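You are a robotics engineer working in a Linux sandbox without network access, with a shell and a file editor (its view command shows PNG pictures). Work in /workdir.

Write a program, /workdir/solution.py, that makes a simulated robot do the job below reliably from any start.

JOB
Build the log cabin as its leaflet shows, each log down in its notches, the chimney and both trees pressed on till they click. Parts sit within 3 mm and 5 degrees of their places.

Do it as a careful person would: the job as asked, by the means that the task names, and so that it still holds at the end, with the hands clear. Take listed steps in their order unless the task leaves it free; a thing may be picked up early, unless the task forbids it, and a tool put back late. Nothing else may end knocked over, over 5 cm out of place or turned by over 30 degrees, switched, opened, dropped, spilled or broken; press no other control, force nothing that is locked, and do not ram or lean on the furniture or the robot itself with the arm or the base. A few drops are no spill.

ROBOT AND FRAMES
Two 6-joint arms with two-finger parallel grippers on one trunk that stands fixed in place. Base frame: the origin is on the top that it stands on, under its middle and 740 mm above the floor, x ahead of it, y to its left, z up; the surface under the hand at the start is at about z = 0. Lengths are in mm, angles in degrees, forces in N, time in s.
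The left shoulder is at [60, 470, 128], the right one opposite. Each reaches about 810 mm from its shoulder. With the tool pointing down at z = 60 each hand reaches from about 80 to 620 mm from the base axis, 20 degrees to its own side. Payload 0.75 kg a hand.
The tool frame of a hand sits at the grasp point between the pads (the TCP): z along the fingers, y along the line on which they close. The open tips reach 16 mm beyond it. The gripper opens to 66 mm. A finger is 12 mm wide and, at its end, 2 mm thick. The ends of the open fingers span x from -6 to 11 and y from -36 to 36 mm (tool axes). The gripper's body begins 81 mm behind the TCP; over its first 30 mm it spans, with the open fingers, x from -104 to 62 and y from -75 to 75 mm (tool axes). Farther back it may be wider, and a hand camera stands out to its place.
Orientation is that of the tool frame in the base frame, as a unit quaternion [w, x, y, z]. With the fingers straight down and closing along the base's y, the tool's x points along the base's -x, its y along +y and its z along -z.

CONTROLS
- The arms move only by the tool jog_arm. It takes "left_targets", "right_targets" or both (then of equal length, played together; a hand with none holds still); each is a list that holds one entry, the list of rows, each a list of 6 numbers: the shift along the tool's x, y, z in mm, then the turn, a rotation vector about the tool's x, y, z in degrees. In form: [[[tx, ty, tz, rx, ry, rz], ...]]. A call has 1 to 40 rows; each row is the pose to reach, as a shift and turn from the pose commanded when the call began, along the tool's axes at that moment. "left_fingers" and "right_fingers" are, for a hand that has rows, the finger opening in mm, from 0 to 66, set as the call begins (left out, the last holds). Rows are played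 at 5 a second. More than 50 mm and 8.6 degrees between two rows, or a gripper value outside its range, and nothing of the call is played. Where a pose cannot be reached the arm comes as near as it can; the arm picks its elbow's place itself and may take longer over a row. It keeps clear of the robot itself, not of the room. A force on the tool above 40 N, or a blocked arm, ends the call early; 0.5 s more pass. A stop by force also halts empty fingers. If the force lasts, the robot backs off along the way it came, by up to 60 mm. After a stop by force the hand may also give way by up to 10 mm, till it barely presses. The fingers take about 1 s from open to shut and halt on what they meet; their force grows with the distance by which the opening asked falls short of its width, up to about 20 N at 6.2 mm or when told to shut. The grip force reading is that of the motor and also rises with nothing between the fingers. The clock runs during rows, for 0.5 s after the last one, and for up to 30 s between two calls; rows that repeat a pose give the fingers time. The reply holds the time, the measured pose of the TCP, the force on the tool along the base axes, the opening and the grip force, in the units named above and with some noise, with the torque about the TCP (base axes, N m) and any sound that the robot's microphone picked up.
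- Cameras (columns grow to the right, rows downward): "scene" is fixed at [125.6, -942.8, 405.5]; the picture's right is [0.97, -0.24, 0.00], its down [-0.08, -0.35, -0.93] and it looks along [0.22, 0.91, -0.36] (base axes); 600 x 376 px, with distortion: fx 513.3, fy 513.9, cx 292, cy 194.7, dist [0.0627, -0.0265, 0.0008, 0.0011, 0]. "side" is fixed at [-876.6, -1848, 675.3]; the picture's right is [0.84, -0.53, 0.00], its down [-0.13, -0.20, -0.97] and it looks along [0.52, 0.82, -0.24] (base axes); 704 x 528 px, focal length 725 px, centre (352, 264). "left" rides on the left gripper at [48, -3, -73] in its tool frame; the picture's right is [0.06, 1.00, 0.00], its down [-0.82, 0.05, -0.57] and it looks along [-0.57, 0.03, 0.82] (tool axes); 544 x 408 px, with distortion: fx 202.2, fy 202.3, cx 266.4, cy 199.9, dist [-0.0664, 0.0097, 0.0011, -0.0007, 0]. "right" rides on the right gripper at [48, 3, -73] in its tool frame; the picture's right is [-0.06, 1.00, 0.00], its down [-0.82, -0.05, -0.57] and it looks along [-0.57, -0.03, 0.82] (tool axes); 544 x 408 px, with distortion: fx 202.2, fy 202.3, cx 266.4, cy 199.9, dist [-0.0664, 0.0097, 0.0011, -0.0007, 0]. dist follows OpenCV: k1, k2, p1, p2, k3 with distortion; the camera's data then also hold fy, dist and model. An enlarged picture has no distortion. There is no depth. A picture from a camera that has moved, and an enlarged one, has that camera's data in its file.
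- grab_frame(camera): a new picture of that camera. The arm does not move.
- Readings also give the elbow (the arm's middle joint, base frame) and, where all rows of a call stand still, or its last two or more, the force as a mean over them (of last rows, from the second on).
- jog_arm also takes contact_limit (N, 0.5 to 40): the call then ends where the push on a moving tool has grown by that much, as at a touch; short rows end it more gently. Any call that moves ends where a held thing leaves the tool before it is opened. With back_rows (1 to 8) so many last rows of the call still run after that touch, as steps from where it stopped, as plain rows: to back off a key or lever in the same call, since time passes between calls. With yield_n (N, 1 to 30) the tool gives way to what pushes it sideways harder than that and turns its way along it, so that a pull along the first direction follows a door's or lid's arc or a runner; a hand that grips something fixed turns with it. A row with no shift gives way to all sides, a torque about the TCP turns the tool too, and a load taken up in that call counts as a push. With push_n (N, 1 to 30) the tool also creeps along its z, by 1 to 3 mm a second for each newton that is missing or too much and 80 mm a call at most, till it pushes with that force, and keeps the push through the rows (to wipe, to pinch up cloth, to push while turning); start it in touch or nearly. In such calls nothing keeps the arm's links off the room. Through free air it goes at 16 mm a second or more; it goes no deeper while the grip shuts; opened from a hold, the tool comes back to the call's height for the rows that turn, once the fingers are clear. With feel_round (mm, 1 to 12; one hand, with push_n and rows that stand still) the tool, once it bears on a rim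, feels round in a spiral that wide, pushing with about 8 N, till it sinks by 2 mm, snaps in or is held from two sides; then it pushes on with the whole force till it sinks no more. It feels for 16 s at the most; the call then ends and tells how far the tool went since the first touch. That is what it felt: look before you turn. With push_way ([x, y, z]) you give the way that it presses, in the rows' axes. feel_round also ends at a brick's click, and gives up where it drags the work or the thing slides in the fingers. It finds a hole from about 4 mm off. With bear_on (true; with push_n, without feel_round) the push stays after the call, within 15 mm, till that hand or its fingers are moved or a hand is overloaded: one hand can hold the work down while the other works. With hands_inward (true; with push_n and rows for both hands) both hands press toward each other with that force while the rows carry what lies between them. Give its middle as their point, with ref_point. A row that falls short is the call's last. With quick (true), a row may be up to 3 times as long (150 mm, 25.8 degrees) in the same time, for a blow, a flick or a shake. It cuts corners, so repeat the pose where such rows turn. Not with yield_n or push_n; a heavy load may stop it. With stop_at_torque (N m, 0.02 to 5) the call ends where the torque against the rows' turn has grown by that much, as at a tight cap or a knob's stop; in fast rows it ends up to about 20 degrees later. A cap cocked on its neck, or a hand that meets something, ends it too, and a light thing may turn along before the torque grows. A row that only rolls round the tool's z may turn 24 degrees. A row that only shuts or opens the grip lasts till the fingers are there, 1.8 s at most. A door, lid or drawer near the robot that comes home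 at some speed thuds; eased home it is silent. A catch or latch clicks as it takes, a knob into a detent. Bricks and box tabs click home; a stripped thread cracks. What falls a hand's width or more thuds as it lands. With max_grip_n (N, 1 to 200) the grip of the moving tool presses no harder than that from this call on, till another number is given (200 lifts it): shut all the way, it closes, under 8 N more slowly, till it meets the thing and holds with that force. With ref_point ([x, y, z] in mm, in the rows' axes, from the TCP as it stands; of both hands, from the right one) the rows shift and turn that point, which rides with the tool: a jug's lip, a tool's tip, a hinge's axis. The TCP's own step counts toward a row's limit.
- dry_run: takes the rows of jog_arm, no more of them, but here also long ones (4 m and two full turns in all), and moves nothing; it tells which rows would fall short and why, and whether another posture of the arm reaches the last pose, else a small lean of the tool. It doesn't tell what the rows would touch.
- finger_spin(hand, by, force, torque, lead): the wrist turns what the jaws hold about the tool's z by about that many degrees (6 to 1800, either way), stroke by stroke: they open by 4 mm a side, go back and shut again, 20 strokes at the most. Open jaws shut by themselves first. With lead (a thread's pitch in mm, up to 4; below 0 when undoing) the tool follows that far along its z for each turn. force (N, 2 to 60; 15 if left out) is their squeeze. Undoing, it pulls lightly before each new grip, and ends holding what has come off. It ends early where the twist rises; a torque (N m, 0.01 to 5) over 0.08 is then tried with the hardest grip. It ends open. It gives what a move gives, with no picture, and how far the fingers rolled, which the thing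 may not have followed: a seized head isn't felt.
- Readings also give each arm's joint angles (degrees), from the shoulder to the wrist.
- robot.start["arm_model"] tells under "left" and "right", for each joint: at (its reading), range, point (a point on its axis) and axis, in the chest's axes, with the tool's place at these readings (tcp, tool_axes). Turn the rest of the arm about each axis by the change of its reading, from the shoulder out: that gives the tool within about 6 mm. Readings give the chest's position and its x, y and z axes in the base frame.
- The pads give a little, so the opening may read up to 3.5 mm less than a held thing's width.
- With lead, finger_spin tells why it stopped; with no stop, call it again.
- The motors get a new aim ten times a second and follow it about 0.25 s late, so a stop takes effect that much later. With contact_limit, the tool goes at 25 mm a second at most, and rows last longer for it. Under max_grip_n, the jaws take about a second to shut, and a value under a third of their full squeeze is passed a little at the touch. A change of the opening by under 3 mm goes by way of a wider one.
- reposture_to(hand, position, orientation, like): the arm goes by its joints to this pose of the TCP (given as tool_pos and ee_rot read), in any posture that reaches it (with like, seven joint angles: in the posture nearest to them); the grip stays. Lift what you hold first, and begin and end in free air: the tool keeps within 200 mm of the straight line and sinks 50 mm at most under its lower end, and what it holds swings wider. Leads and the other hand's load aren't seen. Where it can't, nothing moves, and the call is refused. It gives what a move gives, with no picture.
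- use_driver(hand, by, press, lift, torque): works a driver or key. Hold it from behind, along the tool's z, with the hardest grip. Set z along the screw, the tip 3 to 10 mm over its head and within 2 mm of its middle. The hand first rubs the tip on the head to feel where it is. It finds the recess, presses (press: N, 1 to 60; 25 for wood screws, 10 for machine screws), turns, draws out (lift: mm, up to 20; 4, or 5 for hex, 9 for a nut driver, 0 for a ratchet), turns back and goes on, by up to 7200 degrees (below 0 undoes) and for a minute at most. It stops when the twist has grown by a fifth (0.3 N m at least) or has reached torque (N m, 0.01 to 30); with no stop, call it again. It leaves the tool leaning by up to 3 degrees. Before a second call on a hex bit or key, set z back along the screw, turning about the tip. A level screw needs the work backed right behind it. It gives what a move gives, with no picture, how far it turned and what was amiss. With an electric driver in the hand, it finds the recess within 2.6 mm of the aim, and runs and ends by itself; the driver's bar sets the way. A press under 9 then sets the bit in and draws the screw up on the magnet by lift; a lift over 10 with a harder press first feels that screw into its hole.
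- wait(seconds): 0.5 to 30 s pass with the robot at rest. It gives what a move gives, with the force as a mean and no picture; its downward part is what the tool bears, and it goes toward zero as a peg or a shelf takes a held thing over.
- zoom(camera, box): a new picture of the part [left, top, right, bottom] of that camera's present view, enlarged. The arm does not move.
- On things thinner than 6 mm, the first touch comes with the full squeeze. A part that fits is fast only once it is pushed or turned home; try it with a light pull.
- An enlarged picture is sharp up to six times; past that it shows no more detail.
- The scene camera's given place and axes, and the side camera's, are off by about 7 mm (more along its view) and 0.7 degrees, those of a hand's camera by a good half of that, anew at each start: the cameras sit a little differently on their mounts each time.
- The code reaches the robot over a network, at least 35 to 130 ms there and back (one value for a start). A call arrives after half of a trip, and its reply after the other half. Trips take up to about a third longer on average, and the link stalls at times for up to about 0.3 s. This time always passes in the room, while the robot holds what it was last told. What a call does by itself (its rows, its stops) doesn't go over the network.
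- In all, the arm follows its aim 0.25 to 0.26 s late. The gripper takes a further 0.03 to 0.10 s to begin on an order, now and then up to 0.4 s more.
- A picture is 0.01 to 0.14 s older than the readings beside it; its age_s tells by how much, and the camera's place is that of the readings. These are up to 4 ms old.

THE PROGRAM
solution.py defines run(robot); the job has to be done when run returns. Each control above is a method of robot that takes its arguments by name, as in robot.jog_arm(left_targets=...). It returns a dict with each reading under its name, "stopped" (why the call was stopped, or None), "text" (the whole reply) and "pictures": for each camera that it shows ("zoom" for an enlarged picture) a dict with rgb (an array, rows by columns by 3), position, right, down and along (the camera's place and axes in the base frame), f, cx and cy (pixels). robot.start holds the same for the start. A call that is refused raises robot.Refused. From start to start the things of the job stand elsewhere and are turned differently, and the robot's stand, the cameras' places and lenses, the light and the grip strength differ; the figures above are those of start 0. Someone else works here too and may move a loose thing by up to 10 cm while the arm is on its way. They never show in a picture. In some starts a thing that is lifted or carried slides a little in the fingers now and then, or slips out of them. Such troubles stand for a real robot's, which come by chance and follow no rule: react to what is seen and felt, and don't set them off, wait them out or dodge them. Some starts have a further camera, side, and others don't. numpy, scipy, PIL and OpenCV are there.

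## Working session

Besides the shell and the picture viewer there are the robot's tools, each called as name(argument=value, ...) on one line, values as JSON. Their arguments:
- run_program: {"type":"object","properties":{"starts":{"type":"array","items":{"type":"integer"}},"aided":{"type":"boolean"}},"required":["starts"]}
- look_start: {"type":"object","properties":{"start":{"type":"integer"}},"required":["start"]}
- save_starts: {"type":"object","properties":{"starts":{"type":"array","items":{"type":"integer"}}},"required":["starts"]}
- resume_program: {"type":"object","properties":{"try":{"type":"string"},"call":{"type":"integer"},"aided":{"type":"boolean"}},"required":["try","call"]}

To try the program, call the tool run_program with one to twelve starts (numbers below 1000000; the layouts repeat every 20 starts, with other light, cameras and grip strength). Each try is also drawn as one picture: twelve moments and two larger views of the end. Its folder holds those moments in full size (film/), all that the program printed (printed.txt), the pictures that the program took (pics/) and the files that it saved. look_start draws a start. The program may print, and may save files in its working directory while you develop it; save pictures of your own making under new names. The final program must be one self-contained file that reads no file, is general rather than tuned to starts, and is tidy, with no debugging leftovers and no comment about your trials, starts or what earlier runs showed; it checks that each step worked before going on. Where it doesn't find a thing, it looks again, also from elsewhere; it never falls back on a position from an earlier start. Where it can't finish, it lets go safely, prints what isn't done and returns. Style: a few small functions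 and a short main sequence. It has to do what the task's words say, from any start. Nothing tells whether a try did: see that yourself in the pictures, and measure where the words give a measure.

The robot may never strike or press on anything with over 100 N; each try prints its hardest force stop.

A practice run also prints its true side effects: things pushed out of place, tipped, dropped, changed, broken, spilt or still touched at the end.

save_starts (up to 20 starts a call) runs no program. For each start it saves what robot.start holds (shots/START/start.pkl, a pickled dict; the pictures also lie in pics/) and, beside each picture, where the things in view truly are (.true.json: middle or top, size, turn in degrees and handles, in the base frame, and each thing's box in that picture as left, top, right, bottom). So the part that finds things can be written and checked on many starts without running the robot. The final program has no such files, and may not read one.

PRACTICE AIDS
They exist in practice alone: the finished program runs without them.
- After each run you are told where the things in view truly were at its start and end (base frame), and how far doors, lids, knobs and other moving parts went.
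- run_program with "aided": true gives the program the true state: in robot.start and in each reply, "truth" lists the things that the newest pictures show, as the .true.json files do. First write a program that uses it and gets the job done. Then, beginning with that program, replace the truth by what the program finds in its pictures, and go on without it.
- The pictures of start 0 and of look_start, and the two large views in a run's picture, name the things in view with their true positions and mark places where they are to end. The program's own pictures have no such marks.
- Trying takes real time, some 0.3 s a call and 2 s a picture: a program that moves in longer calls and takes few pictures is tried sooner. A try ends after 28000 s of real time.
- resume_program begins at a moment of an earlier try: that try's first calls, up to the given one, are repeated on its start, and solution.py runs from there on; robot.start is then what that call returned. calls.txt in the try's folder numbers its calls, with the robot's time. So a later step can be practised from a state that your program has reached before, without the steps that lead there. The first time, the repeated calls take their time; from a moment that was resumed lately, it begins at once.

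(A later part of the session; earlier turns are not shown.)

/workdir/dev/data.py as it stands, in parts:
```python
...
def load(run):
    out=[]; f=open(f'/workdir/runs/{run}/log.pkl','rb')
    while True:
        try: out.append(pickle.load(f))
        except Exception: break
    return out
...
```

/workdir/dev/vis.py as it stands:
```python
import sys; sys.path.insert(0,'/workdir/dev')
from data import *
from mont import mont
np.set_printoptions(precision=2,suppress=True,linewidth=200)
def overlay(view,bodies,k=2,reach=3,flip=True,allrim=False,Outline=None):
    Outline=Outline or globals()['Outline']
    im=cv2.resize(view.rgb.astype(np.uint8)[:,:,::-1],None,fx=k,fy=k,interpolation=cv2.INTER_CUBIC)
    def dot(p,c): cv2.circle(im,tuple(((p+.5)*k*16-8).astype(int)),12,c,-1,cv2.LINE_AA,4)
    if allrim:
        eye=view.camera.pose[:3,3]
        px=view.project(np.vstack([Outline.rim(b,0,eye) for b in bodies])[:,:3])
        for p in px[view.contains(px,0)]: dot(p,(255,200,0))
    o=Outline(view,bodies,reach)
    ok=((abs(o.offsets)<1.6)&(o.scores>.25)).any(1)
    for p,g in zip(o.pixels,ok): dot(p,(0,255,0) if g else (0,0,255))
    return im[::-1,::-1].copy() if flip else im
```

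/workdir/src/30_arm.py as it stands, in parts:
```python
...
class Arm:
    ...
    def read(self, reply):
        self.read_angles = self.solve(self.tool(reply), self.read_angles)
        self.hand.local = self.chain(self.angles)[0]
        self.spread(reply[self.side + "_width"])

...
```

```bash
cd /workdir && sed -n 71,100p runs/009_start0/printed.txt | cut -c1-130; python3 - <<'E'
exec(open('dev/lib.py').read())
L=load('009_start0')
for n,(name,kw,r) in enumerate(L):
    if 22<n<62:
        t=[x for x in r.get('truth') or [] if x['name']=='long log'][:1]
        print(n,name,r.get('left_tool_pos'),r.get('left_width'),r.get('left_force'),[(x['centre'],x['yaw'],x['tilt']) for x in t])
E
```

```text
  51    66 look left 0.07 [-.07 -.97 -1.61 -.14 .03 .14] [.66 950] [.57 1.2e+03]
  52    66 look right 0.00 [-.05 .11 -.10 .02 -.01 .02] [.90 1.84e+03] [.86 2.25e+03]
  52    66 locate long log [.53 .06 -.69 -.18 .06 .18] [.80 890] doubt [.26 .16 .20 1.19 .24 .25]
  52    66 down [3.04 -.28 1.99 .46 -.35 .41]
  55    69 look left 0.23 [-.96 -12.8 -9.16 -7.56 .01 -.02] [.93 1.35e+03] [.75 2.31e+03]
  56    69 look right 0.01 [-.09 .02 .17 .09 -.08 -.02] [.86 1.87e+03] [.72 2.9e+03]
  56    69 locate long log [6.63 .23 2.48 7.49 .47 .10] [.71 1.23e+03] doubt [.18 .26 .18 .24 1.06 .21]
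  56    69 PLACED long log [9.65 -.02 4.51 7.95 .14 .54]
  56    69 plan long log 4.02 left hold [34.2 .00 8.9] z [.00 .00 -1] x [.13 .99 .00] [44 3 128 .00 48 -44] [62 40 66 -.00 74 -35]
  56    69 travel left [277 260 99.9] height 88.13
  58    72 look left 1 [9.68 -1.39 3.06 -.42 .78 .09] [.94 834] [.89 4.25e+03]
  58    72 locate long log [2.51 .03 -2.04 -.03 -.17 .01] [.95 728] doubt [.17 1.9 1.52 .93 1 .19]
  60    75 look left 0.36 [-.06 -.58 .92 -.45 -.08 .13] [.88 584] [.86 2.91e+03]
  60    75 locate long log [-.41 -.02 .46 -.01 .01 .01] [.96 833] doubt [.13 1.77 .70 .79 .99 .14]
  65    81 look left 0.11 [.06 .18 -.03 .02 -.07 .10] [.85 590] [.83 2.5e+03]
  65    81 locate long log [.01 -.01 .15 -.00 .10 .00] [.88 832] doubt [.09 1.24 .46 .42 .50 .13]
  66    82 gripped 20.40 [-1.59 -3.62 .17 -.13 -.57 -.22]
  68    84 look left 0.19 [-.04 -.84 -.82 .28 .05 -.10] [.94 313] [.89 1.92e+03]
  68    84 locate long log [-1.84 .03 2.72 .13 .86 .02] [.90 646] doubt [2.34 .37 .89 2.64 1 .16]
  68    84 travel left [304 -.26 64.6] height 72.57
  70    88 look left 1 [-6.95 -.47 -2.19 .20 .01 -.25] [.90 813] [.73 1.56e+03]
  71    88 look right 0.00 [-.42 -.45 -2.99 -.20 .34 .01] [.85 1.69e+03] [.84 2.73e+03]
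  71    88 locate long log [-3.21 .49 -.22 -.56 -1.48 -.47] [.69 943] doubt [.65 .25 .23 1.78 .22 .16]
  75    92 look left 0.07 [-.29 -.39 .10 -.22 -.00 .09] [.88 771] [.77 1.38e+03]
  76    92 look right 0.00 [-.52 -.49 -1.32 -.08 .14 .15] [.80 1.66e+03] [.82 2.58e+03]
  76    92 locate long log [-.10 -.28 1.08 .04 .44 .39] [.74 953] doubt [.32 .16 .23 1.22 .21 .14]
  76    92 over 16 [.04 -.58 -2.62 .22 .49 -.00]
  79    95 look left 0.05 [-.17 -.20 .05 .15 .07 .20] [.87 727] [.77 1.33e+03]
  80    95 look right 0.00 [-.28 -.21 -.26 -.04 .07 .03] [.82 1.66e+03] [.83 2.58e+03]
  80    95 locate long log [-.13 -.79 -.24 -.47 .04 .53] [.61 958] doubt [.28 .17 .23 1.24 .22 .13]
23 grab_frame None None None [([221.0, 298.0, 21.0], -86.0, 0)]
24 jog_arm [218.0, 291.2, 27.4] 20.5 [-4.2, 1.5, 27.8] [([219.0, 298.0, 21.0], -86.0, 5)]
25 jog_arm [217.8, 294.7, 50.8] 20.5 [0.5, -1.8, -9.3] [([219.0, 301.0, 44.0], -87.0, 5)]
26 grab_frame None None None [([219.0, 301.0, 44.0], -87.0, 5)]
27 jog_arm [384.4, 18.3, 75.8] 20.5 [-9.8, 11.6, -1.0] [([387.0, 26.0, 68.0], -96.0, 5)]
28 grab_frame None None None [([387.0, 26.0, 68.0], -96.0, 5)]
29 zoom None None None [([387.0, 26.0, 68.0], -96.0, 5)]
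30 jog_arm [368.1, 30.7, 69.4] 20.5 [11.0, -14.3, -1.4] [([371.0, 39.0, 61.0], -97.0, 11)]
31 jog_arm [367.4, 30.1, 73.7] 20.5 [-0.4, 0.6, -7.1] [([371.0, 38.0, 65.0], -97.0, 11)]
32 jog_arm [367.9, 28.9, 73.1] 20.5 [8.4, -9.9, 0.5] [([371.0, 37.0, 65.0], -97.0, 11)]
33 grab_frame None None None [([371.0, 37.0, 65.0], -97.0, 11)]
34 zoom None None None [([371.0, 37.0, 65.0], -97.0, 11)]
35 jog_arm [364.4, 22.2, 63.8] 20.5 [-6.5, 10.6, 1.0] [([368.0, 31.0, 55.0], -95.0, 14)]
36 jog_arm [364.9, 22.7, 63.7] 20.5 [8.1, -14.7, -1.5] [([369.0, 32.0, 55.0], -96.0, 13)]
37 jog_arm [363.1, 24.6, 62.5] 20.5 [9.5, -13.4, -2.7] [([367.0, 33.0, 54.0], -96.0, 13)]
38 grab_frame None None None [([367.0, 33.0, 54.0], -96.0, 13)]
39 zoom None None None [([367.0, 33.0, 54.0], -96.0, 13)]
40 jog_arm [363.5, 24.0, 58.2] 20.5 [9.9, -14.8, -1.7] [([367.0, 33.0, 50.0], -96.0, 13)]
41 jog_arm [362.7, 28.0, 57.2] 20.5 [4.2, -5.3, -6.1] [([366.0, 37.0, 49.0], -96.0, 12)]
42 jog_arm [364.6, 23.8, 60.3] 20.5 [-1.0, 2.4, -4.3] [([368.0, 33.0, 52.0], -96.0, 13)]
43 grab_frame None None None [([368.0, 33.0, 52.0], -96.0, 13)]
44 zoom None None None [([368.0, 32.0, 52.0], -96.0, 13)]
45 jog_arm [363.5, 27.0, 55.6] 20.5 [-5.8, 6.5, -0.3] [([367.0, 36.0, 47.0], -96.0, 13)]
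46 jog_arm [365.9, 24.7, 58.9] 20.5 [-4.7, 6.1, 1.0] [([370.0, 33.0, 50.0], -96.0, 13)]
47 jog_arm [366.0, 25.7, 58.4] 20.5 [0.7, 0.2, 0.0] [([370.0, 34.0, 50.0], -96.0, 13)]
48 grab_frame None None None [([370.0, 34.0, 50.0], -96.0, 13)]
49 zoom None None None [([370.0, 34.0, 50.0], -96.0, 13)]
50 jog_arm [364.7, 22.4, 50.8] 20.5 [3.0, -3.0, 9.1] [([369.0, 31.0, 42.0], -95.0, 14)]
51 grab_frame None None None [([369.0, 31.0, 42.0], -95.0, 14)]
52 zoom None None None [([369.0, 31.0, 42.0], -95.0, 14)]
53 jog_arm [363.6, 22.2, 49.1] 31.7 [-1.1, 1.6, 2.9] [([372.0, 31.0, 42.0], -96.0, 5)]
54 jog_arm [366.2, 22.3, 92.0] 31.7 [0.7, 0.4, -6.8] [([384.0, 30.0, 35.0], -96.0, 81)]
55 grab_frame None None None [([384.0, 30.0, 35.0], -96.0, 81)]
56 zoom None None None [([384.0, 30.0, 35.0], -96.0, 81)]
57 jog_arm [273.3, 265.1, 95.6] 65.9 [6.6, -7.8, 1.2] [([384.0, 30.0, 35.0], -96.0, 81)]
58 grab_frame None None None [([384.0, 30.0, 35.0], -96.0, 81)]
59 jog_arm [272.2, 254.3, 42.3] 37.4 [0.4, -0.5, 5.7] [([384.0, 30.0, 35.0], -96.0, 81)]
60 grab_frame None None None [([384.0, 30.0, 35.0], -96.0, 81)]
61 jog_arm [276.4, 255.8, 26.3] 37.4 [0.4, -1.1, 5.4] [([384.0, 30.0, 35.0], -96.0, 81)]
```

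```bash
cd /workdir && ls && wc -l src/*.py dev/*.py && cat src/10_geometry.py src/15_parts.py
```

```text
dev
pics
runs
shots
solution.py
src
start0
  112 src/10_geometry.py
  103 src/15_parts.py
  257 src/20_vision.py
   95 src/25_search.py
  201 src/30_arm.py
  102 src/40_bench.py
   99 src/50_plan.py
  115 src/60_task.py
   66 dev/ba.py
    7 dev/build.py
   19 dev/data.py
   28 dev/geo.py
   16 dev/kin.py
   19 dev/lib.py
   15 dev/mont.py
   41 dev/pshapes.py
   41 dev/rec.py
   35 dev/show.py
   16 dev/vis.py
   46 dev/x0.py
 1433 total
from collections import Counter
from copy import copy
from functools import cached_property, partial
from itertools import islice, product
from operator import itemgetter

import cv2
import numpy as np
from scipy.spatial import ConvexHull
from scipy.spatial.transform import Rotation

# ---------------------------------------------------------------- poses (4 x 4, mm and degrees)


def shift(x=0.0, y=0.0, z=0.0):
    T = np.eye(4)
    T[:3, 3] = x, y, z
    return T


def turn(x=0.0, y=0.0, z=0.0):
    T = np.eye(4)
    T[:3, :3] = cv2.Rodrigues(np.radians([x, y, z]))[0]
    return T


def frame(origin, x, y, z):
    T = shift(*origin)
    T[:3, :3] = Rotation.from_matrix(np.column_stack([x, y, z])).as_matrix()
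    return T


def motion(v):
    return shift(*v[:3]) @ turn(*v[3:])


def motion_of(T):
    return np.r_[T[:3, 3], Rotation.from_matrix(T[:3, :3]).as_rotvec(degrees=True)]


def between(A, B):
    """Shift and turn that lead from pose A to pose B, in A's axes."""
    return motion_of(inv(A) @ B)


def apply(T, points):
    return np.asarray(points, float) @ T[:3, :3].T + T[:3, 3]


def unit(v):
    return v / np.maximum(norm(v, axis=-1, keepdims=True), 1e-9)


def yaw_of(T):
    return np.degrees(np.arctan2(T[1, 0], T[0, 0]))


inv, norm, random = np.linalg.inv, np.linalg.norm, np.random.default_rng(0)

# ---------------------------------------------------------------- shapes

TABLE, BOARD, GRASS, LOG, BARK, FIR, BRICK, DOOR, PEG, FINGER = range(10)


class Shape:
    """A union of coloured convex pieces, with sample points along their edges."""

    def __init__(self, pieces, step=3.0):
        self.pieces, samples = [], []
        for colour, corners in pieces:
            corners = np.asarray(corners, float)
            hull = ConvexHull(corners)
            middle = (corners.min(0) + corners.max(0)) / 2
            planes = np.unique(hull.equations.round(4), axis=0)
            self.pieces.append((colour, planes, middle, norm(corners - middle, axis=1).max()))
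            for i, j, k in [(i, j, k) for i, row in enumerate(hull.neighbors) for k, j in enumerate(row) if j > i]:
                n1, n2 = hull.equations[i, :3], hull.equations[j, :3]
                a, b = corners[np.delete(hull.simplices[i], k)]
                count = max(1, round(norm(b - a) / step)) if n1 @ n2 < 0.9999 else 0
                samples += [np.r_[a + (b - a) * (s + 0.5) / count, (b - a) / count, n1, n2, colour]
                            for s in range(count)]
        samples = np.array(samples)
        samples = samples[self.distance(samples[:, :3]) > -0.1]
        self.points, self.steps, self.face1, self.face2 = np.split(samples[:, :12], 4, axis=1)
        self.colours = samples[:, 12].astype(int)
        self.hulls = [np.asarray(corners, float) for _, corners in pieces]
        self.corners = np.vstack(self.hulls)
        cells = np.vstack([self.corners, self.points])
        self.cloud = cells[np.unique((cells / 5).round(), axis=0, return_index=True)[1]]
        self.radius = norm(self.corners, axis=1).max()
        self.colour = pieces[0][0]
        core = (self.points - 2 * unit(self.face1 + self.face2))[self.colours == self.colour]
        self.core, self.middle = random.permutation(core)[:100], core.mean(0)

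    def distance(self, points):
        """About how far the points lie outside the shape; negative inside."""
        return np.min([(points @ p[:, :3].T + p[:, 3]).max(1) for _, p, _, _ in self.pieces], axis=0)


def box(xs, ys, zs):
    return np.array([(x, y, z) for x in xs for y in ys for z in zs], float)


def beam(xs, half_section):
    """A prism along x whose section is the given (y, z) points and their mirror images."""
    return np.array([(x, s * y, z) for x in xs for y, z in half_section for s in (-1, 1)], float)


def lathe(outline, at=(0, 0, 0), sides=20):
    """A round piece about z from its (radius, z) points."""
    angles = np.arange(sides) * 2 * np.pi / sides
    return np.array([(r * np.cos(a), r * np.sin(a), z) for r, z in outline for a in angles]) + at


# ---------------------------------------------------------------- the kit

UPPER_HALF = [(11, 0), (9.3, 6.6), (4.2, 12)]
LOWER_HALF = [(y, -z) for y, z in UPPER_HALF]
PEG_OUTLINE = [(3, 0), (3, 8.5), (1.8, 10)]
PLATE_TOP, CABIN_Y, DOOR_Y, TREE_X, TREE_Y, CHIMNEY_X, RIDGE_TOP = 18, 20, -38, 75, -78, 50, 64.5


def log_pieces(length, section):
    half = length / 2
    waist = [(y, z) if abs(z) < 6 else (9.45, 6 * np.sign(z)) for y, z in section if abs(z) < 10]
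    spans = [(-half, 13.3 - half), (36.7 - half, half - 36.7), (half - 13.3, half)]
    return [(LOG, beam((-half, half), waist))] + [(LOG, beam(span, section)) for span in spans]


def gable_pieces():
    cheek = np.array([(x, y, z) for x, z in [(8, 0), (8, 42.7), (62.5, 4), (62.5, 0)] for y in (-11, 11)])
    return log_pieces(125, LOWER_HALF) + [(LOG, cheek), (LOG, cheek * [-1, 1, 1]),
                                          (LOG, box((-8, 8), (-11, 11), (0, 28.2)))]


def base_pieces():
    pieces = [(GRASS, np.vstack([box((a - 110, 110 - a), (b - 100, 100 - b), (c, PLATE_TOP - c))
                                 for a, b, c in [(0, 1.2, 1.2), (1.2, 0, 1.2), (1.2, 1.2, 0)]]))]
    frame = (PLATE_TOP, PLATE_TOP + 7.7)
    for s in (-1, 1):
        sill = shift(60 * s, CABIN_Y, PLATE_TOP) @ turn(z=90)
        pieces += [(LOG, apply(sill, corners)) for _, corners in log_pieces(125, UPPER_HALF)]
        pieces += [(PEG, lathe(PEG_OUTLINE, (TREE_X * s, TREE_Y, PLATE_TOP), 12)),
                   (BARK, box((-20.5, 20.5), (DOOR_Y + 4.9 * s, DOOR_Y + 7.5 * s), frame)),
                   (BARK, box((17.9 * s, 20.5 * s), (DOOR_Y - 7.5, DOOR_Y + 7.5), frame))]
    return pieces


def roof_pieces():
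    slope = np.array([(x, y, z) for x in (-89.6, 89.6) for y, z in [(0, 55), (0, 49), (69.7, 6.5), (69.2, 0)]])
    return [(BARK, slope), (BARK, slope * [1, -1, 1]), (BARK, box((-89.5, 89.5), (-8.7, 8.7), (49.3, RIDGE_TOP))),
            (PEG, lathe(PEG_OUTLINE, (CHIMNEY_X, 0, RIDGE_TOP), 12))]


def tree_pieces():
    tiers = [[(15, 12), (15, 21), (9, 34)], [(12, 34), (6, 47)], [(8.3, 47), (1, 63.6)]]
    return [(FIR, lathe(tier)) for tier in tiers] + [(BARK, lathe([(9, 0), (9, 12)]))]


def pole_pieces():
    return [(BARK, apply(turn(y=90), lathe([(7, -79), (7, 79)])))]


def door_pieces():
    return [(DOOR, box((-17, 17), (-4, 4), (-26, 26)))]


def chimney_pieces():
    return [(BRICK, lathe([(8.9, 0), (8.9, 26)])), (BRICK, lathe([(10.5, 26), (10.5, 29.5)]))]


class Kind:
    """A sort of part.

    alike: the turns that leave it the same; nearly: those that change only a detail.
    grips: frames at which the finger tips may end, closing along y on that width.
    depth: how far it goes down into its place from where it first meets it.
    """

    def __init__(self, name, pieces, alike=(), nearly=(), grips=(), width=0, depth=0, clicks=False, step=3.0):
        self.name, self.shape = name, Shape(pieces, step)
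        self.alike, self.nearly = [np.eye(4), *alike], [np.eye(4), *nearly]
        self.grips, self.width, self.depth, self.clicks = grips, width, depth, clicks
        self.upright = shift(z=-self.shape.corners[:, 2].min())


def spots(z, *offsets):
    return [shift(x, 0, z) for x in {0, *offsets, *np.negative(offsets)}]


HALF_TURN = [turn(z=180)]
FLIPS = [turn(z=180), turn(x=180), turn(y=180)]
SPINS = [turn(z=a) for a in range(15, 360, 15)]
BASE = Kind("base", base_pieces(), nearly=SPINS[5::6])
LONG_LOG = Kind("long log", log_pieces(170, UPPER_HALF + LOWER_HALF), FLIPS, (), spots(-6.5, 31), 22, 6)
SHORT_LOG = Kind("short log", log_pieces(125, UPPER_HALF + LOWER_HALF), FLIPS, (), spots(-6.5, 12), 22, 6)
GABLE = Kind("gable", gable_pieces(), HALF_TURN, (), spots(4, 15), 22, 6)
POLE = Kind("ridge pole", pole_pieces(), FLIPS, (), spots(-4.5, 20), 14, 14)
PANEL = Kind("door", door_pieces(), HALF_TURN, (), [shift(z=6) @ turn(z=90)], 34, 8, step=2)
ROOF = Kind("roof", roof_pieces(), (), HALF_TURN, spots(52, 20), 17.5, 8)
CHIMNEY = Kind("chimney", chimney_pieces(), SPINS, (), [shift(z=12) @ spin for spin in SPINS[:12]], 20, 10, True, 2)
TREE = Kind("tree", tree_pieces(), SPINS, (), [shift(z=9) @ spin for spin in SPINS[:12]], 30, 10, True, 2)

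# The leaflet's steps: each part and its place on the base. The chimney's is on the roof.
LEAFLET = [
    *[(LONG_LOG, shift(0, CABIN_Y + 37.5 * side, z)) if kind is LONG_LOG else (kind, shift(-60 * side, CABIN_Y, z) @ turn(z=90))
      for kind, z in [(LONG_LOG, 30), (SHORT_LOG, 42), (LONG_LOG, 54), (SHORT_LOG, 66), (LONG_LOG, 78), (GABLE, 90)]
      for side in (1, -1)],
    (POLE, shift(0, CABIN_Y, 125)),
    (PANEL, shift(0, DOOR_Y, 44)),
    (ROOF, shift(0, CABIN_Y, 90)),
    (CHIMNEY, shift(CHIMNEY_X, 0, RIDGE_TOP)),
    (TREE, shift(-TREE_X, TREE_Y, PLATE_TOP)),
    (TREE, shift(TREE_X, TREE_Y, PLATE_TOP)),
]
```

```bash
cd /workdir && cat src/20_vision.py src/25_search.py
```

```text
# ---------------------------------------------------------------- fitting shapes to pictures

# log(R/G), log(B/G) and log brightness of each colour, and how much these vary within a picture
TINTS = np.array([(0.23, -0.25, 4.80), (0.17, -0.19, 5.00), (-0.17, -0.35, 4.68), (0.38, -0.54, 4.60),
                  (0.25, -0.11, 4.00), (-0.33, -0.37, 4.03), (0.81, -0.14, 4.10), (0.55, -0.12, 4.10),
                  (0.17, -0.26, 4.95), (0.09, -0.02, 3.70)], np.float32)
TINT_SPREAD = np.array([0.05, 0.06, 0.3], np.float32)


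def tint(rgb):
    c = np.log(rgb.astype(np.float32) + 8)
    return np.stack([c[..., 0] - c[..., 1], c[..., 2] - c[..., 1], c.mean(-1)], -1) / TINT_SPREAD


def palette(rgb):
    """The colours' tints under the colour cast that best explains the picture."""
    samples, trials = tint(cv2.blur(rgb, (3, 3))[::10, ::10]).reshape(-1, 3), []
    for cast in product((-2, 0, 2, 4), (-2, 0, 2), (0,)):
        for _ in range(6):
            misses = samples[:, None] - TINTS / TINT_SPREAD - cast
            nearest = norm(misses, axis=2).argmin(1)
            misses = misses[np.arange(len(samples)), nearest]
            weight = 1 / (np.bincount(nearest)[nearest] + 0.05 * len(samples)) * np.where(nearest == FINGER, 0.2, 1)
            fits = weight * np.exp(-0.5 * (misses ** 2).sum(1))
            cast = cast + fits @ misses / (fits.sum() + 1e-9)
        trials.append((fits.sum() - 0.01 * cast @ cast, *cast))
    return (TINTS / TINT_SPREAD + max(trials)[1:]).astype(np.float32)


class Body:
    """A frame, perhaps with a shape, that rides on its parent."""

    def __init__(self, shape=None, local=np.eye(4), parent=None):
        self.shape, self.local, self.parent = shape, local, parent

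    @property
    def pose(self):
        return self.parent.pose @ self.local if self.parent else self.local

    def put(self, pose, parent=None):
        self.parent, self.local = parent, inv(parent.pose) @ pose if parent else pose

    def pivot(self):
        """The axes about which it is adjusted: those of the hand that holds it, else upright ones at its origin."""
        return self.parent.pose if self.parent and not self.parent.shape else shift(*self.pose[:3, 3])

    def rides_on(self, other):
        return self is other or (self.parent is not None and self.parent.rides_on(other))


class View:
    """A picture, the camera that took it and the grippers that may hide things in it."""

    def __init__(self, picture, camera, grippers, colours):
        self.rgb, self.camera, self.grippers, self.colours = np.float32(picture["rgb"]), camera, grippers, colours
        f = picture["f"]
        self.K = np.array([[f, 0, picture["cx"] - 0.5], [0, picture.get("fy", f), picture["cy"] - 0.5], [0, 0, 1]])
        self.dist = np.array(picture.get("dist", np.zeros(5)), float)
        self.size = np.array(self.rgb.shape[1::-1])

    @property
    def eye(self):
        return self.camera.pose[:3, 3]

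    def frozen(self):
        """The same view on a hand of its own, so that it stays valid when the arms move on."""
        view, live = copy(self), self.camera.parent
        hand = Body(None, live.pose)
        view.camera = Body(None, self.camera.local, hand)
        view.grippers = [Body(b.shape, inv(live.pose) @ b.pose, hand) for b in self.grippers]
        return view

    def project(self, points):
        c = apply(inv(self.camera.pose), points)
        x, y = (c[:, :2] / np.maximum(c[:, 2:], 1e-3)).clip(-3, 3).T
        k1, k2, p1, p2, k3 = self.dist
        r2 = x * x + y * y
        bend = 1 + r2 * (k1 + r2 * (k2 + r2 * k3))
        bent = np.c_[x * bend + 2 * p1 * x * y + p2 * (r2 + 2 * x * x),
                     y * bend + 2 * p2 * x * y + p1 * (r2 + 2 * y * y)]
        return bent * np.diag(self.K)[:2] + self.K[:2, 2]

    def rays(self, pixels):
        flat = cv2.undistortPoints(np.asarray(pixels, float)[:, None], self.K, self.dist)[:, 0]
        return unit(np.c_[flat, np.ones(len(flat))] @ self.camera.pose[:3, :3].T)

    def contains(self, pixels, margin=4):
        return ((pixels > margin) & (pixels < self.size - 1 - margin)).all(-1)

    def along(self, pixels, normals, offsets):
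        """Colours at the offsets along a line through each pixel."""
        at = pixels[:, None] + normals[:, None] * np.atleast_2d(offsets)[..., None]
        return cv2.remap(self.rgb, at.astype(np.float32), None, cv2.INTER_LINEAR, borderMode=cv2.BORDER_REPLICATE)

    @cached_property
    def likeness(self):
        """For each pixel and colour, from -1 (another colour fits it better) to 1 (none does)."""
        misfit = (self.colours ** 2).sum(1) - 2 * tint(cv2.GaussianBlur(self.rgb, (0, 0), 0.7)) @ self.colours.T
        best = misfit.min(2, keepdims=True)
        second = np.where(misfit == best, np.inf, misfit).min(2, keepdims=True)
        return np.tanh((np.where(misfit == best, second, best) - misfit) / 4)

    def cells(self, pixels):
        column, row = np.moveaxis(pixels.round().astype(int).clip(0, self.size - 1), -1, 0)
        return row, column

    def in_sight(self, bodies):
        """Points of the bodies at which their main colour should show, and the index of each one's body."""
        points = np.vstack([apply(body.pose, body.shape.core) for body in bodies])
        index = np.repeat(range(len(bodies)), [len(body.shape.core) for body in bodies])
        _, owner, colours = cast(self.eye, unit(points - self.eye), bodies + self.grippers)
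        main = np.array([body.shape.colour for body in bodies])[index]
        shows = self.contains(self.project(points)) & (owner == index) & (colours == main)
        return points[shows], index[shows]


def cast(origin, rays, bodies):
    """Distance, index of the body and colour that each ray meets first."""
    depth, owner = np.full(len(rays), np.inf), np.full(len(rays), -1)
    colours = np.full(len(rays), TABLE)
    for index, body in enumerate(bodies):
        T = body.pose
        start = (origin - T[:3, 3]) @ T[:3, :3]
        near = np.flatnonzero(passes(rays, T[:3, 3] - origin, body.shape.radius))
        local = rays[near] @ T[:3, :3]
        for colour, planes, middle, radius in body.shape.pieces if len(near) else ():
            close = passes(local, middle - start, radius)
            if close.any():
                slope = planes[:, :3] @ local[close].T + 1e-12
                cut = -(planes[:, :3] @ start + planes[:, 3])[:, None] / slope
                enter, leave = np.where(slope < 0, cut, 0).max(0), np.where(slope > 0, cut, np.inf).min(0)
                hit = (enter > 0) & (enter < leave) & (enter < depth[near[close]])
                which = near[close][hit]
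                depth[which], owner[which], colours[which] = enter[hit], index, colour
    return depth, owner, colours


def passes(rays, middle, radius):
    gap = middle @ middle - radius * radius
    return rays @ middle > (np.sqrt(gap) if gap > 0 else -np.inf)


class Outline:
    """The points of the bodies' outlines that should show in a view, and where the picture has such edges."""

    def __init__(self, view, bodies, reach, frames=None):
        self.view, self.bodies, eye = view, bodies + [b for b in view.grippers if b not in bodies], view.eye
        telling = [frames is None or any(body.rides_on(f) != view.camera.rides_on(f) for f in frames) for body in bodies]
        rows = np.vstack([self.rim(self.bodies[index], index, eye) for index in np.flatnonzero(telling)])
        rows = rows[view.contains(view.project(rows[:, :3]))]
        points, outward, owner, colour = rows[:, :3], rows[:, 3:6], rows[:, 6], rows[:, 7].astype(int)
        pixels = view.project(points)
        tangents = view.project(points + 0.1 * rows[:, 8:11]) - pixels
        normals = unit(tangents) @ [[0, 1], [-1, 0]]
        scale = ((view.project(points + 0.1 * outward) - pixels) * normals).sum(1) * 10
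        normals, scale = normals * np.sign(scale)[:, None], np.maximum(abs(scale), 1e-3)
        probes = points + outward / scale[:, None] * np.array([-3, -0.5, 0.5, 3.5])[:, None, None]
        depth, met, seen = [a.reshape(4, -1) for a in cast(eye, unit(probes.reshape(-1, 3) - eye), self.bodies)]
        change = (TINTS[seen[2]] - TINTS[colour]) / TINT_SPREAD
        change[colour == FINGER] = 0, -2, 3
        keep = ((met[1] == owner) & (seen[0] == colour) & (seen[1] == colour) & (seen[2] == seen[3])
                & (met < len(bodies)).all(0) & (depth[2] > norm(points - eye, axis=1) - 3) & (norm(change, axis=1) > 1.5))
        self.points, self.pixels, self.normals = points[keep], pixels[keep], normals[keep]
        self.gradient, self.change = (outward * scale[:, None])[keep], change[keep]
        self.owner, self.colour = owner[keep].astype(int), colour[keep]
        self.length = np.minimum(norm(tangents[keep], axis=1) * 10, 6)
        self.offsets, self.scores = self.search(reach) if keep.any() else (np.zeros((0, 3)),) * 2

    @staticmethod
    def rim(body, index, eye):
        shape, T = body.shape, body.pose
        sight = shape.points - (eye - T[:3, 3]) @ T[:3, :3]
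        on = (sight * shape.face1).sum(1) * (sight * shape.face2).sum(1) < 0
        outward = unit(np.cross(sight[on], shape.steps[on]))
        outward *= np.sign((outward * (shape.face1 + shape.face2)[on]).sum(1))[:, None]
        return np.c_[apply(T, shape.points[on]), outward @ T[:3, :3].T, np.full(on.sum(), index),
                     shape.colours[on], shape.steps[on] @ T[:3, :3].T]

    def search(self, reach):
        """Offsets (pixels) and scores (0 to 1) of the three best matching colour steps across each point."""
        line = tint(self.view.along(self.pixels, self.normals, np.arange(-reach - 3, reach + 4)))
        step = 0.5 * (line[:, 4:] + line[:, 3:-1] - line[:, 1:-3] - line[:, :-4])
        step[self.colour == FINGER, :, 0] = 0
        size = norm(self.change, axis=1)[:, None]
        ahead = (step * self.change[:, None]).sum(2) / size
        likeness = ahead.clip(0) / np.maximum(norm(step, axis=2), 1e-6)
        score = (np.minimum(ahead / np.minimum(0.6 * size, 3.5), 1).clip(0) ** 2 * likeness ** 2)[:, 1:-1]
        score *= (ahead[:, 1:-1] >= ahead[:, :-2]) & (ahead[:, 1:-1] > ahead[:, 2:])
        best = np.argsort(-score, axis=1)[:, :3]
        offsets = np.column_stack([self.sharpen(k - reach) for k in best.T]) if reach <= 4 else best - reach
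        return offsets, np.take_along_axis(score, best, 1)

    def sharpen(self, offset):
        """Where the colour is an even mix of those on both sides of the step."""
        line = self.view.along(self.pixels, self.normals, offset[:, None] + np.arange(-2.5, 2.6, 0.25))
        mix = ((line[:, :3].mean(1) ** GAMMA + line[:, -3:].mean(1) ** GAMMA) / 2) ** (1 / GAMMA)
        inside = ((tint(line) - tint(mix)[:, None]) * self.change[:, None]).sum(2) < 0
        return offset + 0.25 * inside.sum(1) - 2.625


GAMMA = 1.0


class Fit:
    """Moves the free frames till the bodies' outlines lie on the pictures' edges.

    free maps each frame to how far (mm and degrees about its pivot) it may be from where it is now.
    """

    def __init__(self, views, bodies, free, reaches=(12, 6, 3)):
        self.bodies, self.frames = bodies, list(free)
        self.slack = np.concatenate([np.asarray(s, float) for s in free.values()])
        self.gone = np.zeros(len(self.slack))
        for reach in reaches:
            self.outlines = [Outline(view, bodies, reach, self.frames) for view in views]
            self.solve(reach)

    def gather(self, name):
        return np.concatenate([getattr(outline, name) for outline in self.outlines])

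    def jacobian(self, outline):
        columns = []
        for frame in self.frames:
            T = frame.pivot()
            carried = np.array([body.rides_on(frame) for body in outline.bodies], float)[outline.owner]
            lever = np.radians(np.cross(outline.points - T[:3, 3], outline.gradient))
            columns.append(np.c_[outline.gradient @ T[:3, :3], lever @ T[:3, :3]]
                           * (carried - outline.view.camera.rides_on(frame))[:, None])
        return np.hstack(columns)

    def solve(self, reach):
        J = np.vstack([self.jacobian(outline) for outline in self.outlines]) * self.slack
        offsets, scores, length = self.gather("offsets"), self.gather("scores"), self.gather("length")
        step = np.zeros(len(self.slack))
        for width in np.geomspace(0.6 * reach, max(0.8, 0.12 * reach), 10):
            miss = offsets - (J @ step)[:, None]
            chance = scores * np.exp(-0.5 * (miss / width) ** 2)
            chance /= chance.sum(1, keepdims=True) + 0.3
            weight = length / 12 / max(width, 1)
            normal = J.T @ (J * (chance.sum(1) * weight)[:, None]) + np.eye(len(step))
            step = np.linalg.solve(normal, J.T @ ((chance * offsets).sum(1) * weight) - self.gone)
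        self.miss = offsets - (J @ step)[:, None]
        self.agrees = ((abs(self.miss) < 1.6) & (scores > 0.25)).any(1)
        self.doubts = (np.sqrt(np.diag(inv(normal))) * self.slack).reshape(-1, 6)
        for frame, move in zip(self.frames, (step * self.slack).reshape(-1, 6)):
            frame.put(frame.pivot() @ motion(move) @ inv(frame.pivot()) @ frame.pose, frame.parent)
        self.gone += step

    def support(self, *bodies):
        """The share of these bodies' outlines that lies on edges, and the outlines' length in pixels."""
        length = self.gather("length") * np.isin(self.gather("owner"), [self.bodies.index(b) for b in bodies])
        return (length * self.agrees).sum() / max(length.sum(), 1e-9), length.sum()

    def doubt(self, frame):
        return self.doubts[self.frames.index(frame)]


# ---------------------------------------------------------------- finding parts

CROSS = cv2.getStructuringElement(cv2.MORPH_CROSS, (3, 3))
FLOOR = 9  # midway between the table and the top of the base plate


def in_work_area(points):
    return (points[..., 0] > 80) & (points[..., 0] < 640) & (abs(points[..., 1]) < 640)


def jiggled(poses, middle, spread):
    """The poses, shifted and turned at random about a point that rides on them."""
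    moves, poses = random.normal(size=(len(poses), 6)) * spread, poses.copy()
    turned = Rotation.from_rotvec(moves[:, 3:], degrees=True).as_matrix() @ poses[:, :3, :3]
    poses[:, :3, 3] += moves[:, :3] + (poses[:, :3, :3] - turned) @ middle
    poses[:, :3, :3] = turned
    return poses


def climb(score, poses, middle, spread, rounds=9):
    """The best scoring pose that ever smaller random steps from the given ones lead to."""
    for scale in np.geomspace(1, 0.04, rounds):
        poses = np.vstack([poses, jiggled(random.choice(poses, 200), middle, np.multiply(spread, scale))])
        poses = poses[np.argsort(-score(poses))[:20]]
    return poses[0]


def moved(points, poses):
    return (points @ poses[:, :3, :3].transpose(0, 2, 1) + poses[:, None, :3, 3]).reshape(-1, 3)


def aim(view, bodies, spread):
    """Turn the view's hand about its camera till the bodies lie on patches of their colours."""
    points, index = view.in_sight(bodies)
    if len(points) < 30:
        return
    some = random.permutation(len(points))[:300]
    points, colours = points[some], np.array([body.shape.colour for body in bodies])[index[some]]

    def score(poses):
        pixels = view.project(moved(points, poses)).reshape(len(poses), -1, 2)
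        row, column = view.cells(pixels)
        shows = view.contains(pixels, 0) & (view.likeness[row, column, FINGER] < 0)
        angles = np.degrees(Rotation.from_matrix(poses[:, :3, :3]).magnitude())
        return np.where(shows, view.likeness[row, column, colours], 0.5).mean(1) - 0.01 * (angles / spread) ** 2

    hand = view.camera.parent
    hand.local = inv(climb(score, np.eye(4)[None], view.eye, [0, 0, 0, spread, spread, spread], 5)) @ hand.local


class Patch:
    """A stretch of one colour in a view that no known body accounts for."""

    def __init__(self, view, mask, covered, blind):
        self.view, self.rays = view, view.rays(np.argwhere(mask)[:, ::-1][::1 + mask.sum() // 400])
        self.sight, self.whole = unit(self.rays.mean(0)), not (grown(mask, 3) & blind).any()
        away = cv2.distanceTransform(np.uint8(~mask), cv2.DIST_L2, 3)
        self.evidence = cv2.blur(np.where(mask, 1, np.where(covered | blind, 0, -1 - away / 4)), (3, 3))

    def at_height(self, z):
        return self.view.eye + np.multiply.outer(z - self.view.eye[2], self.sight / min(self.sight[2], -0.01))

    def score(self, shape, poses):
        return self.evidence[self.view.cells(self.view.project(moved(shape.core, poses)))].reshape(len(poses), -1).mean(1)

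    def share_on(self, body):
        return np.mean(cast(self.view.eye, self.rays, [body])[1] == 0)


def grown(mask, pixels):
    return cv2.dilate(np.uint8(mask), CROSS, iterations=pixels) > 0


def patches(view, bodies, colours):
    """The colour and the patch for all that the view shows of these colours apart from the bodies, largest first."""
    grid = np.mgrid[1:view.size[0] + 1:3, 1:view.size[1] + 1:3].T
    known = cast(view.eye, view.rays(grid.reshape(-1, 2)), bodies + view.grippers)[2].reshape(grid.shape[:2])
    known = known.repeat(3, 0).repeat(3, 1)[:view.size[1], :view.size[0]]
    blind = np.pad(grown(known == FINGER, 2)[1:-1, 1:-1], 1, constant_values=True)
    for colour in colours:
        fresh = (view.likeness[..., colour] > 0) & ~grown(known == colour, 2) & ~blind
        count, labels, stats, _ = cv2.connectedComponentsWithStats(cv2.morphologyEx(np.uint8(fresh), cv2.MORPH_OPEN, CROSS))
        for label in 1 + np.argsort(-stats[1:, cv2.CC_STAT_AREA])[:(stats[1:, cv2.CC_STAT_AREA] > 40).sum()]:
            yield colour, Patch(view, labels == label, grown(known > GRASS, 2), blind)


def lay(kind, patch, rests):
    """The pose that best fills the patch among those that differ from the given ones by a level shift and turn."""
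    shape, score = kind.shape, partial(patch.score, kind.shape)
    poses = np.array([turn(z=yaw) @ rest for rest in rests for yaw in range(0, 360, 10)])
    middles = moved(shape.middle[None], poses)
    poses[:, :3, 3] += patch.at_height(middles[:, 2]) - middles
    return climb(score, poses[np.argsort(-score(poses))[:6]], shape.middle, [shape.radius / 8] * 2 + [0, 0, 0, 8], 6)
```

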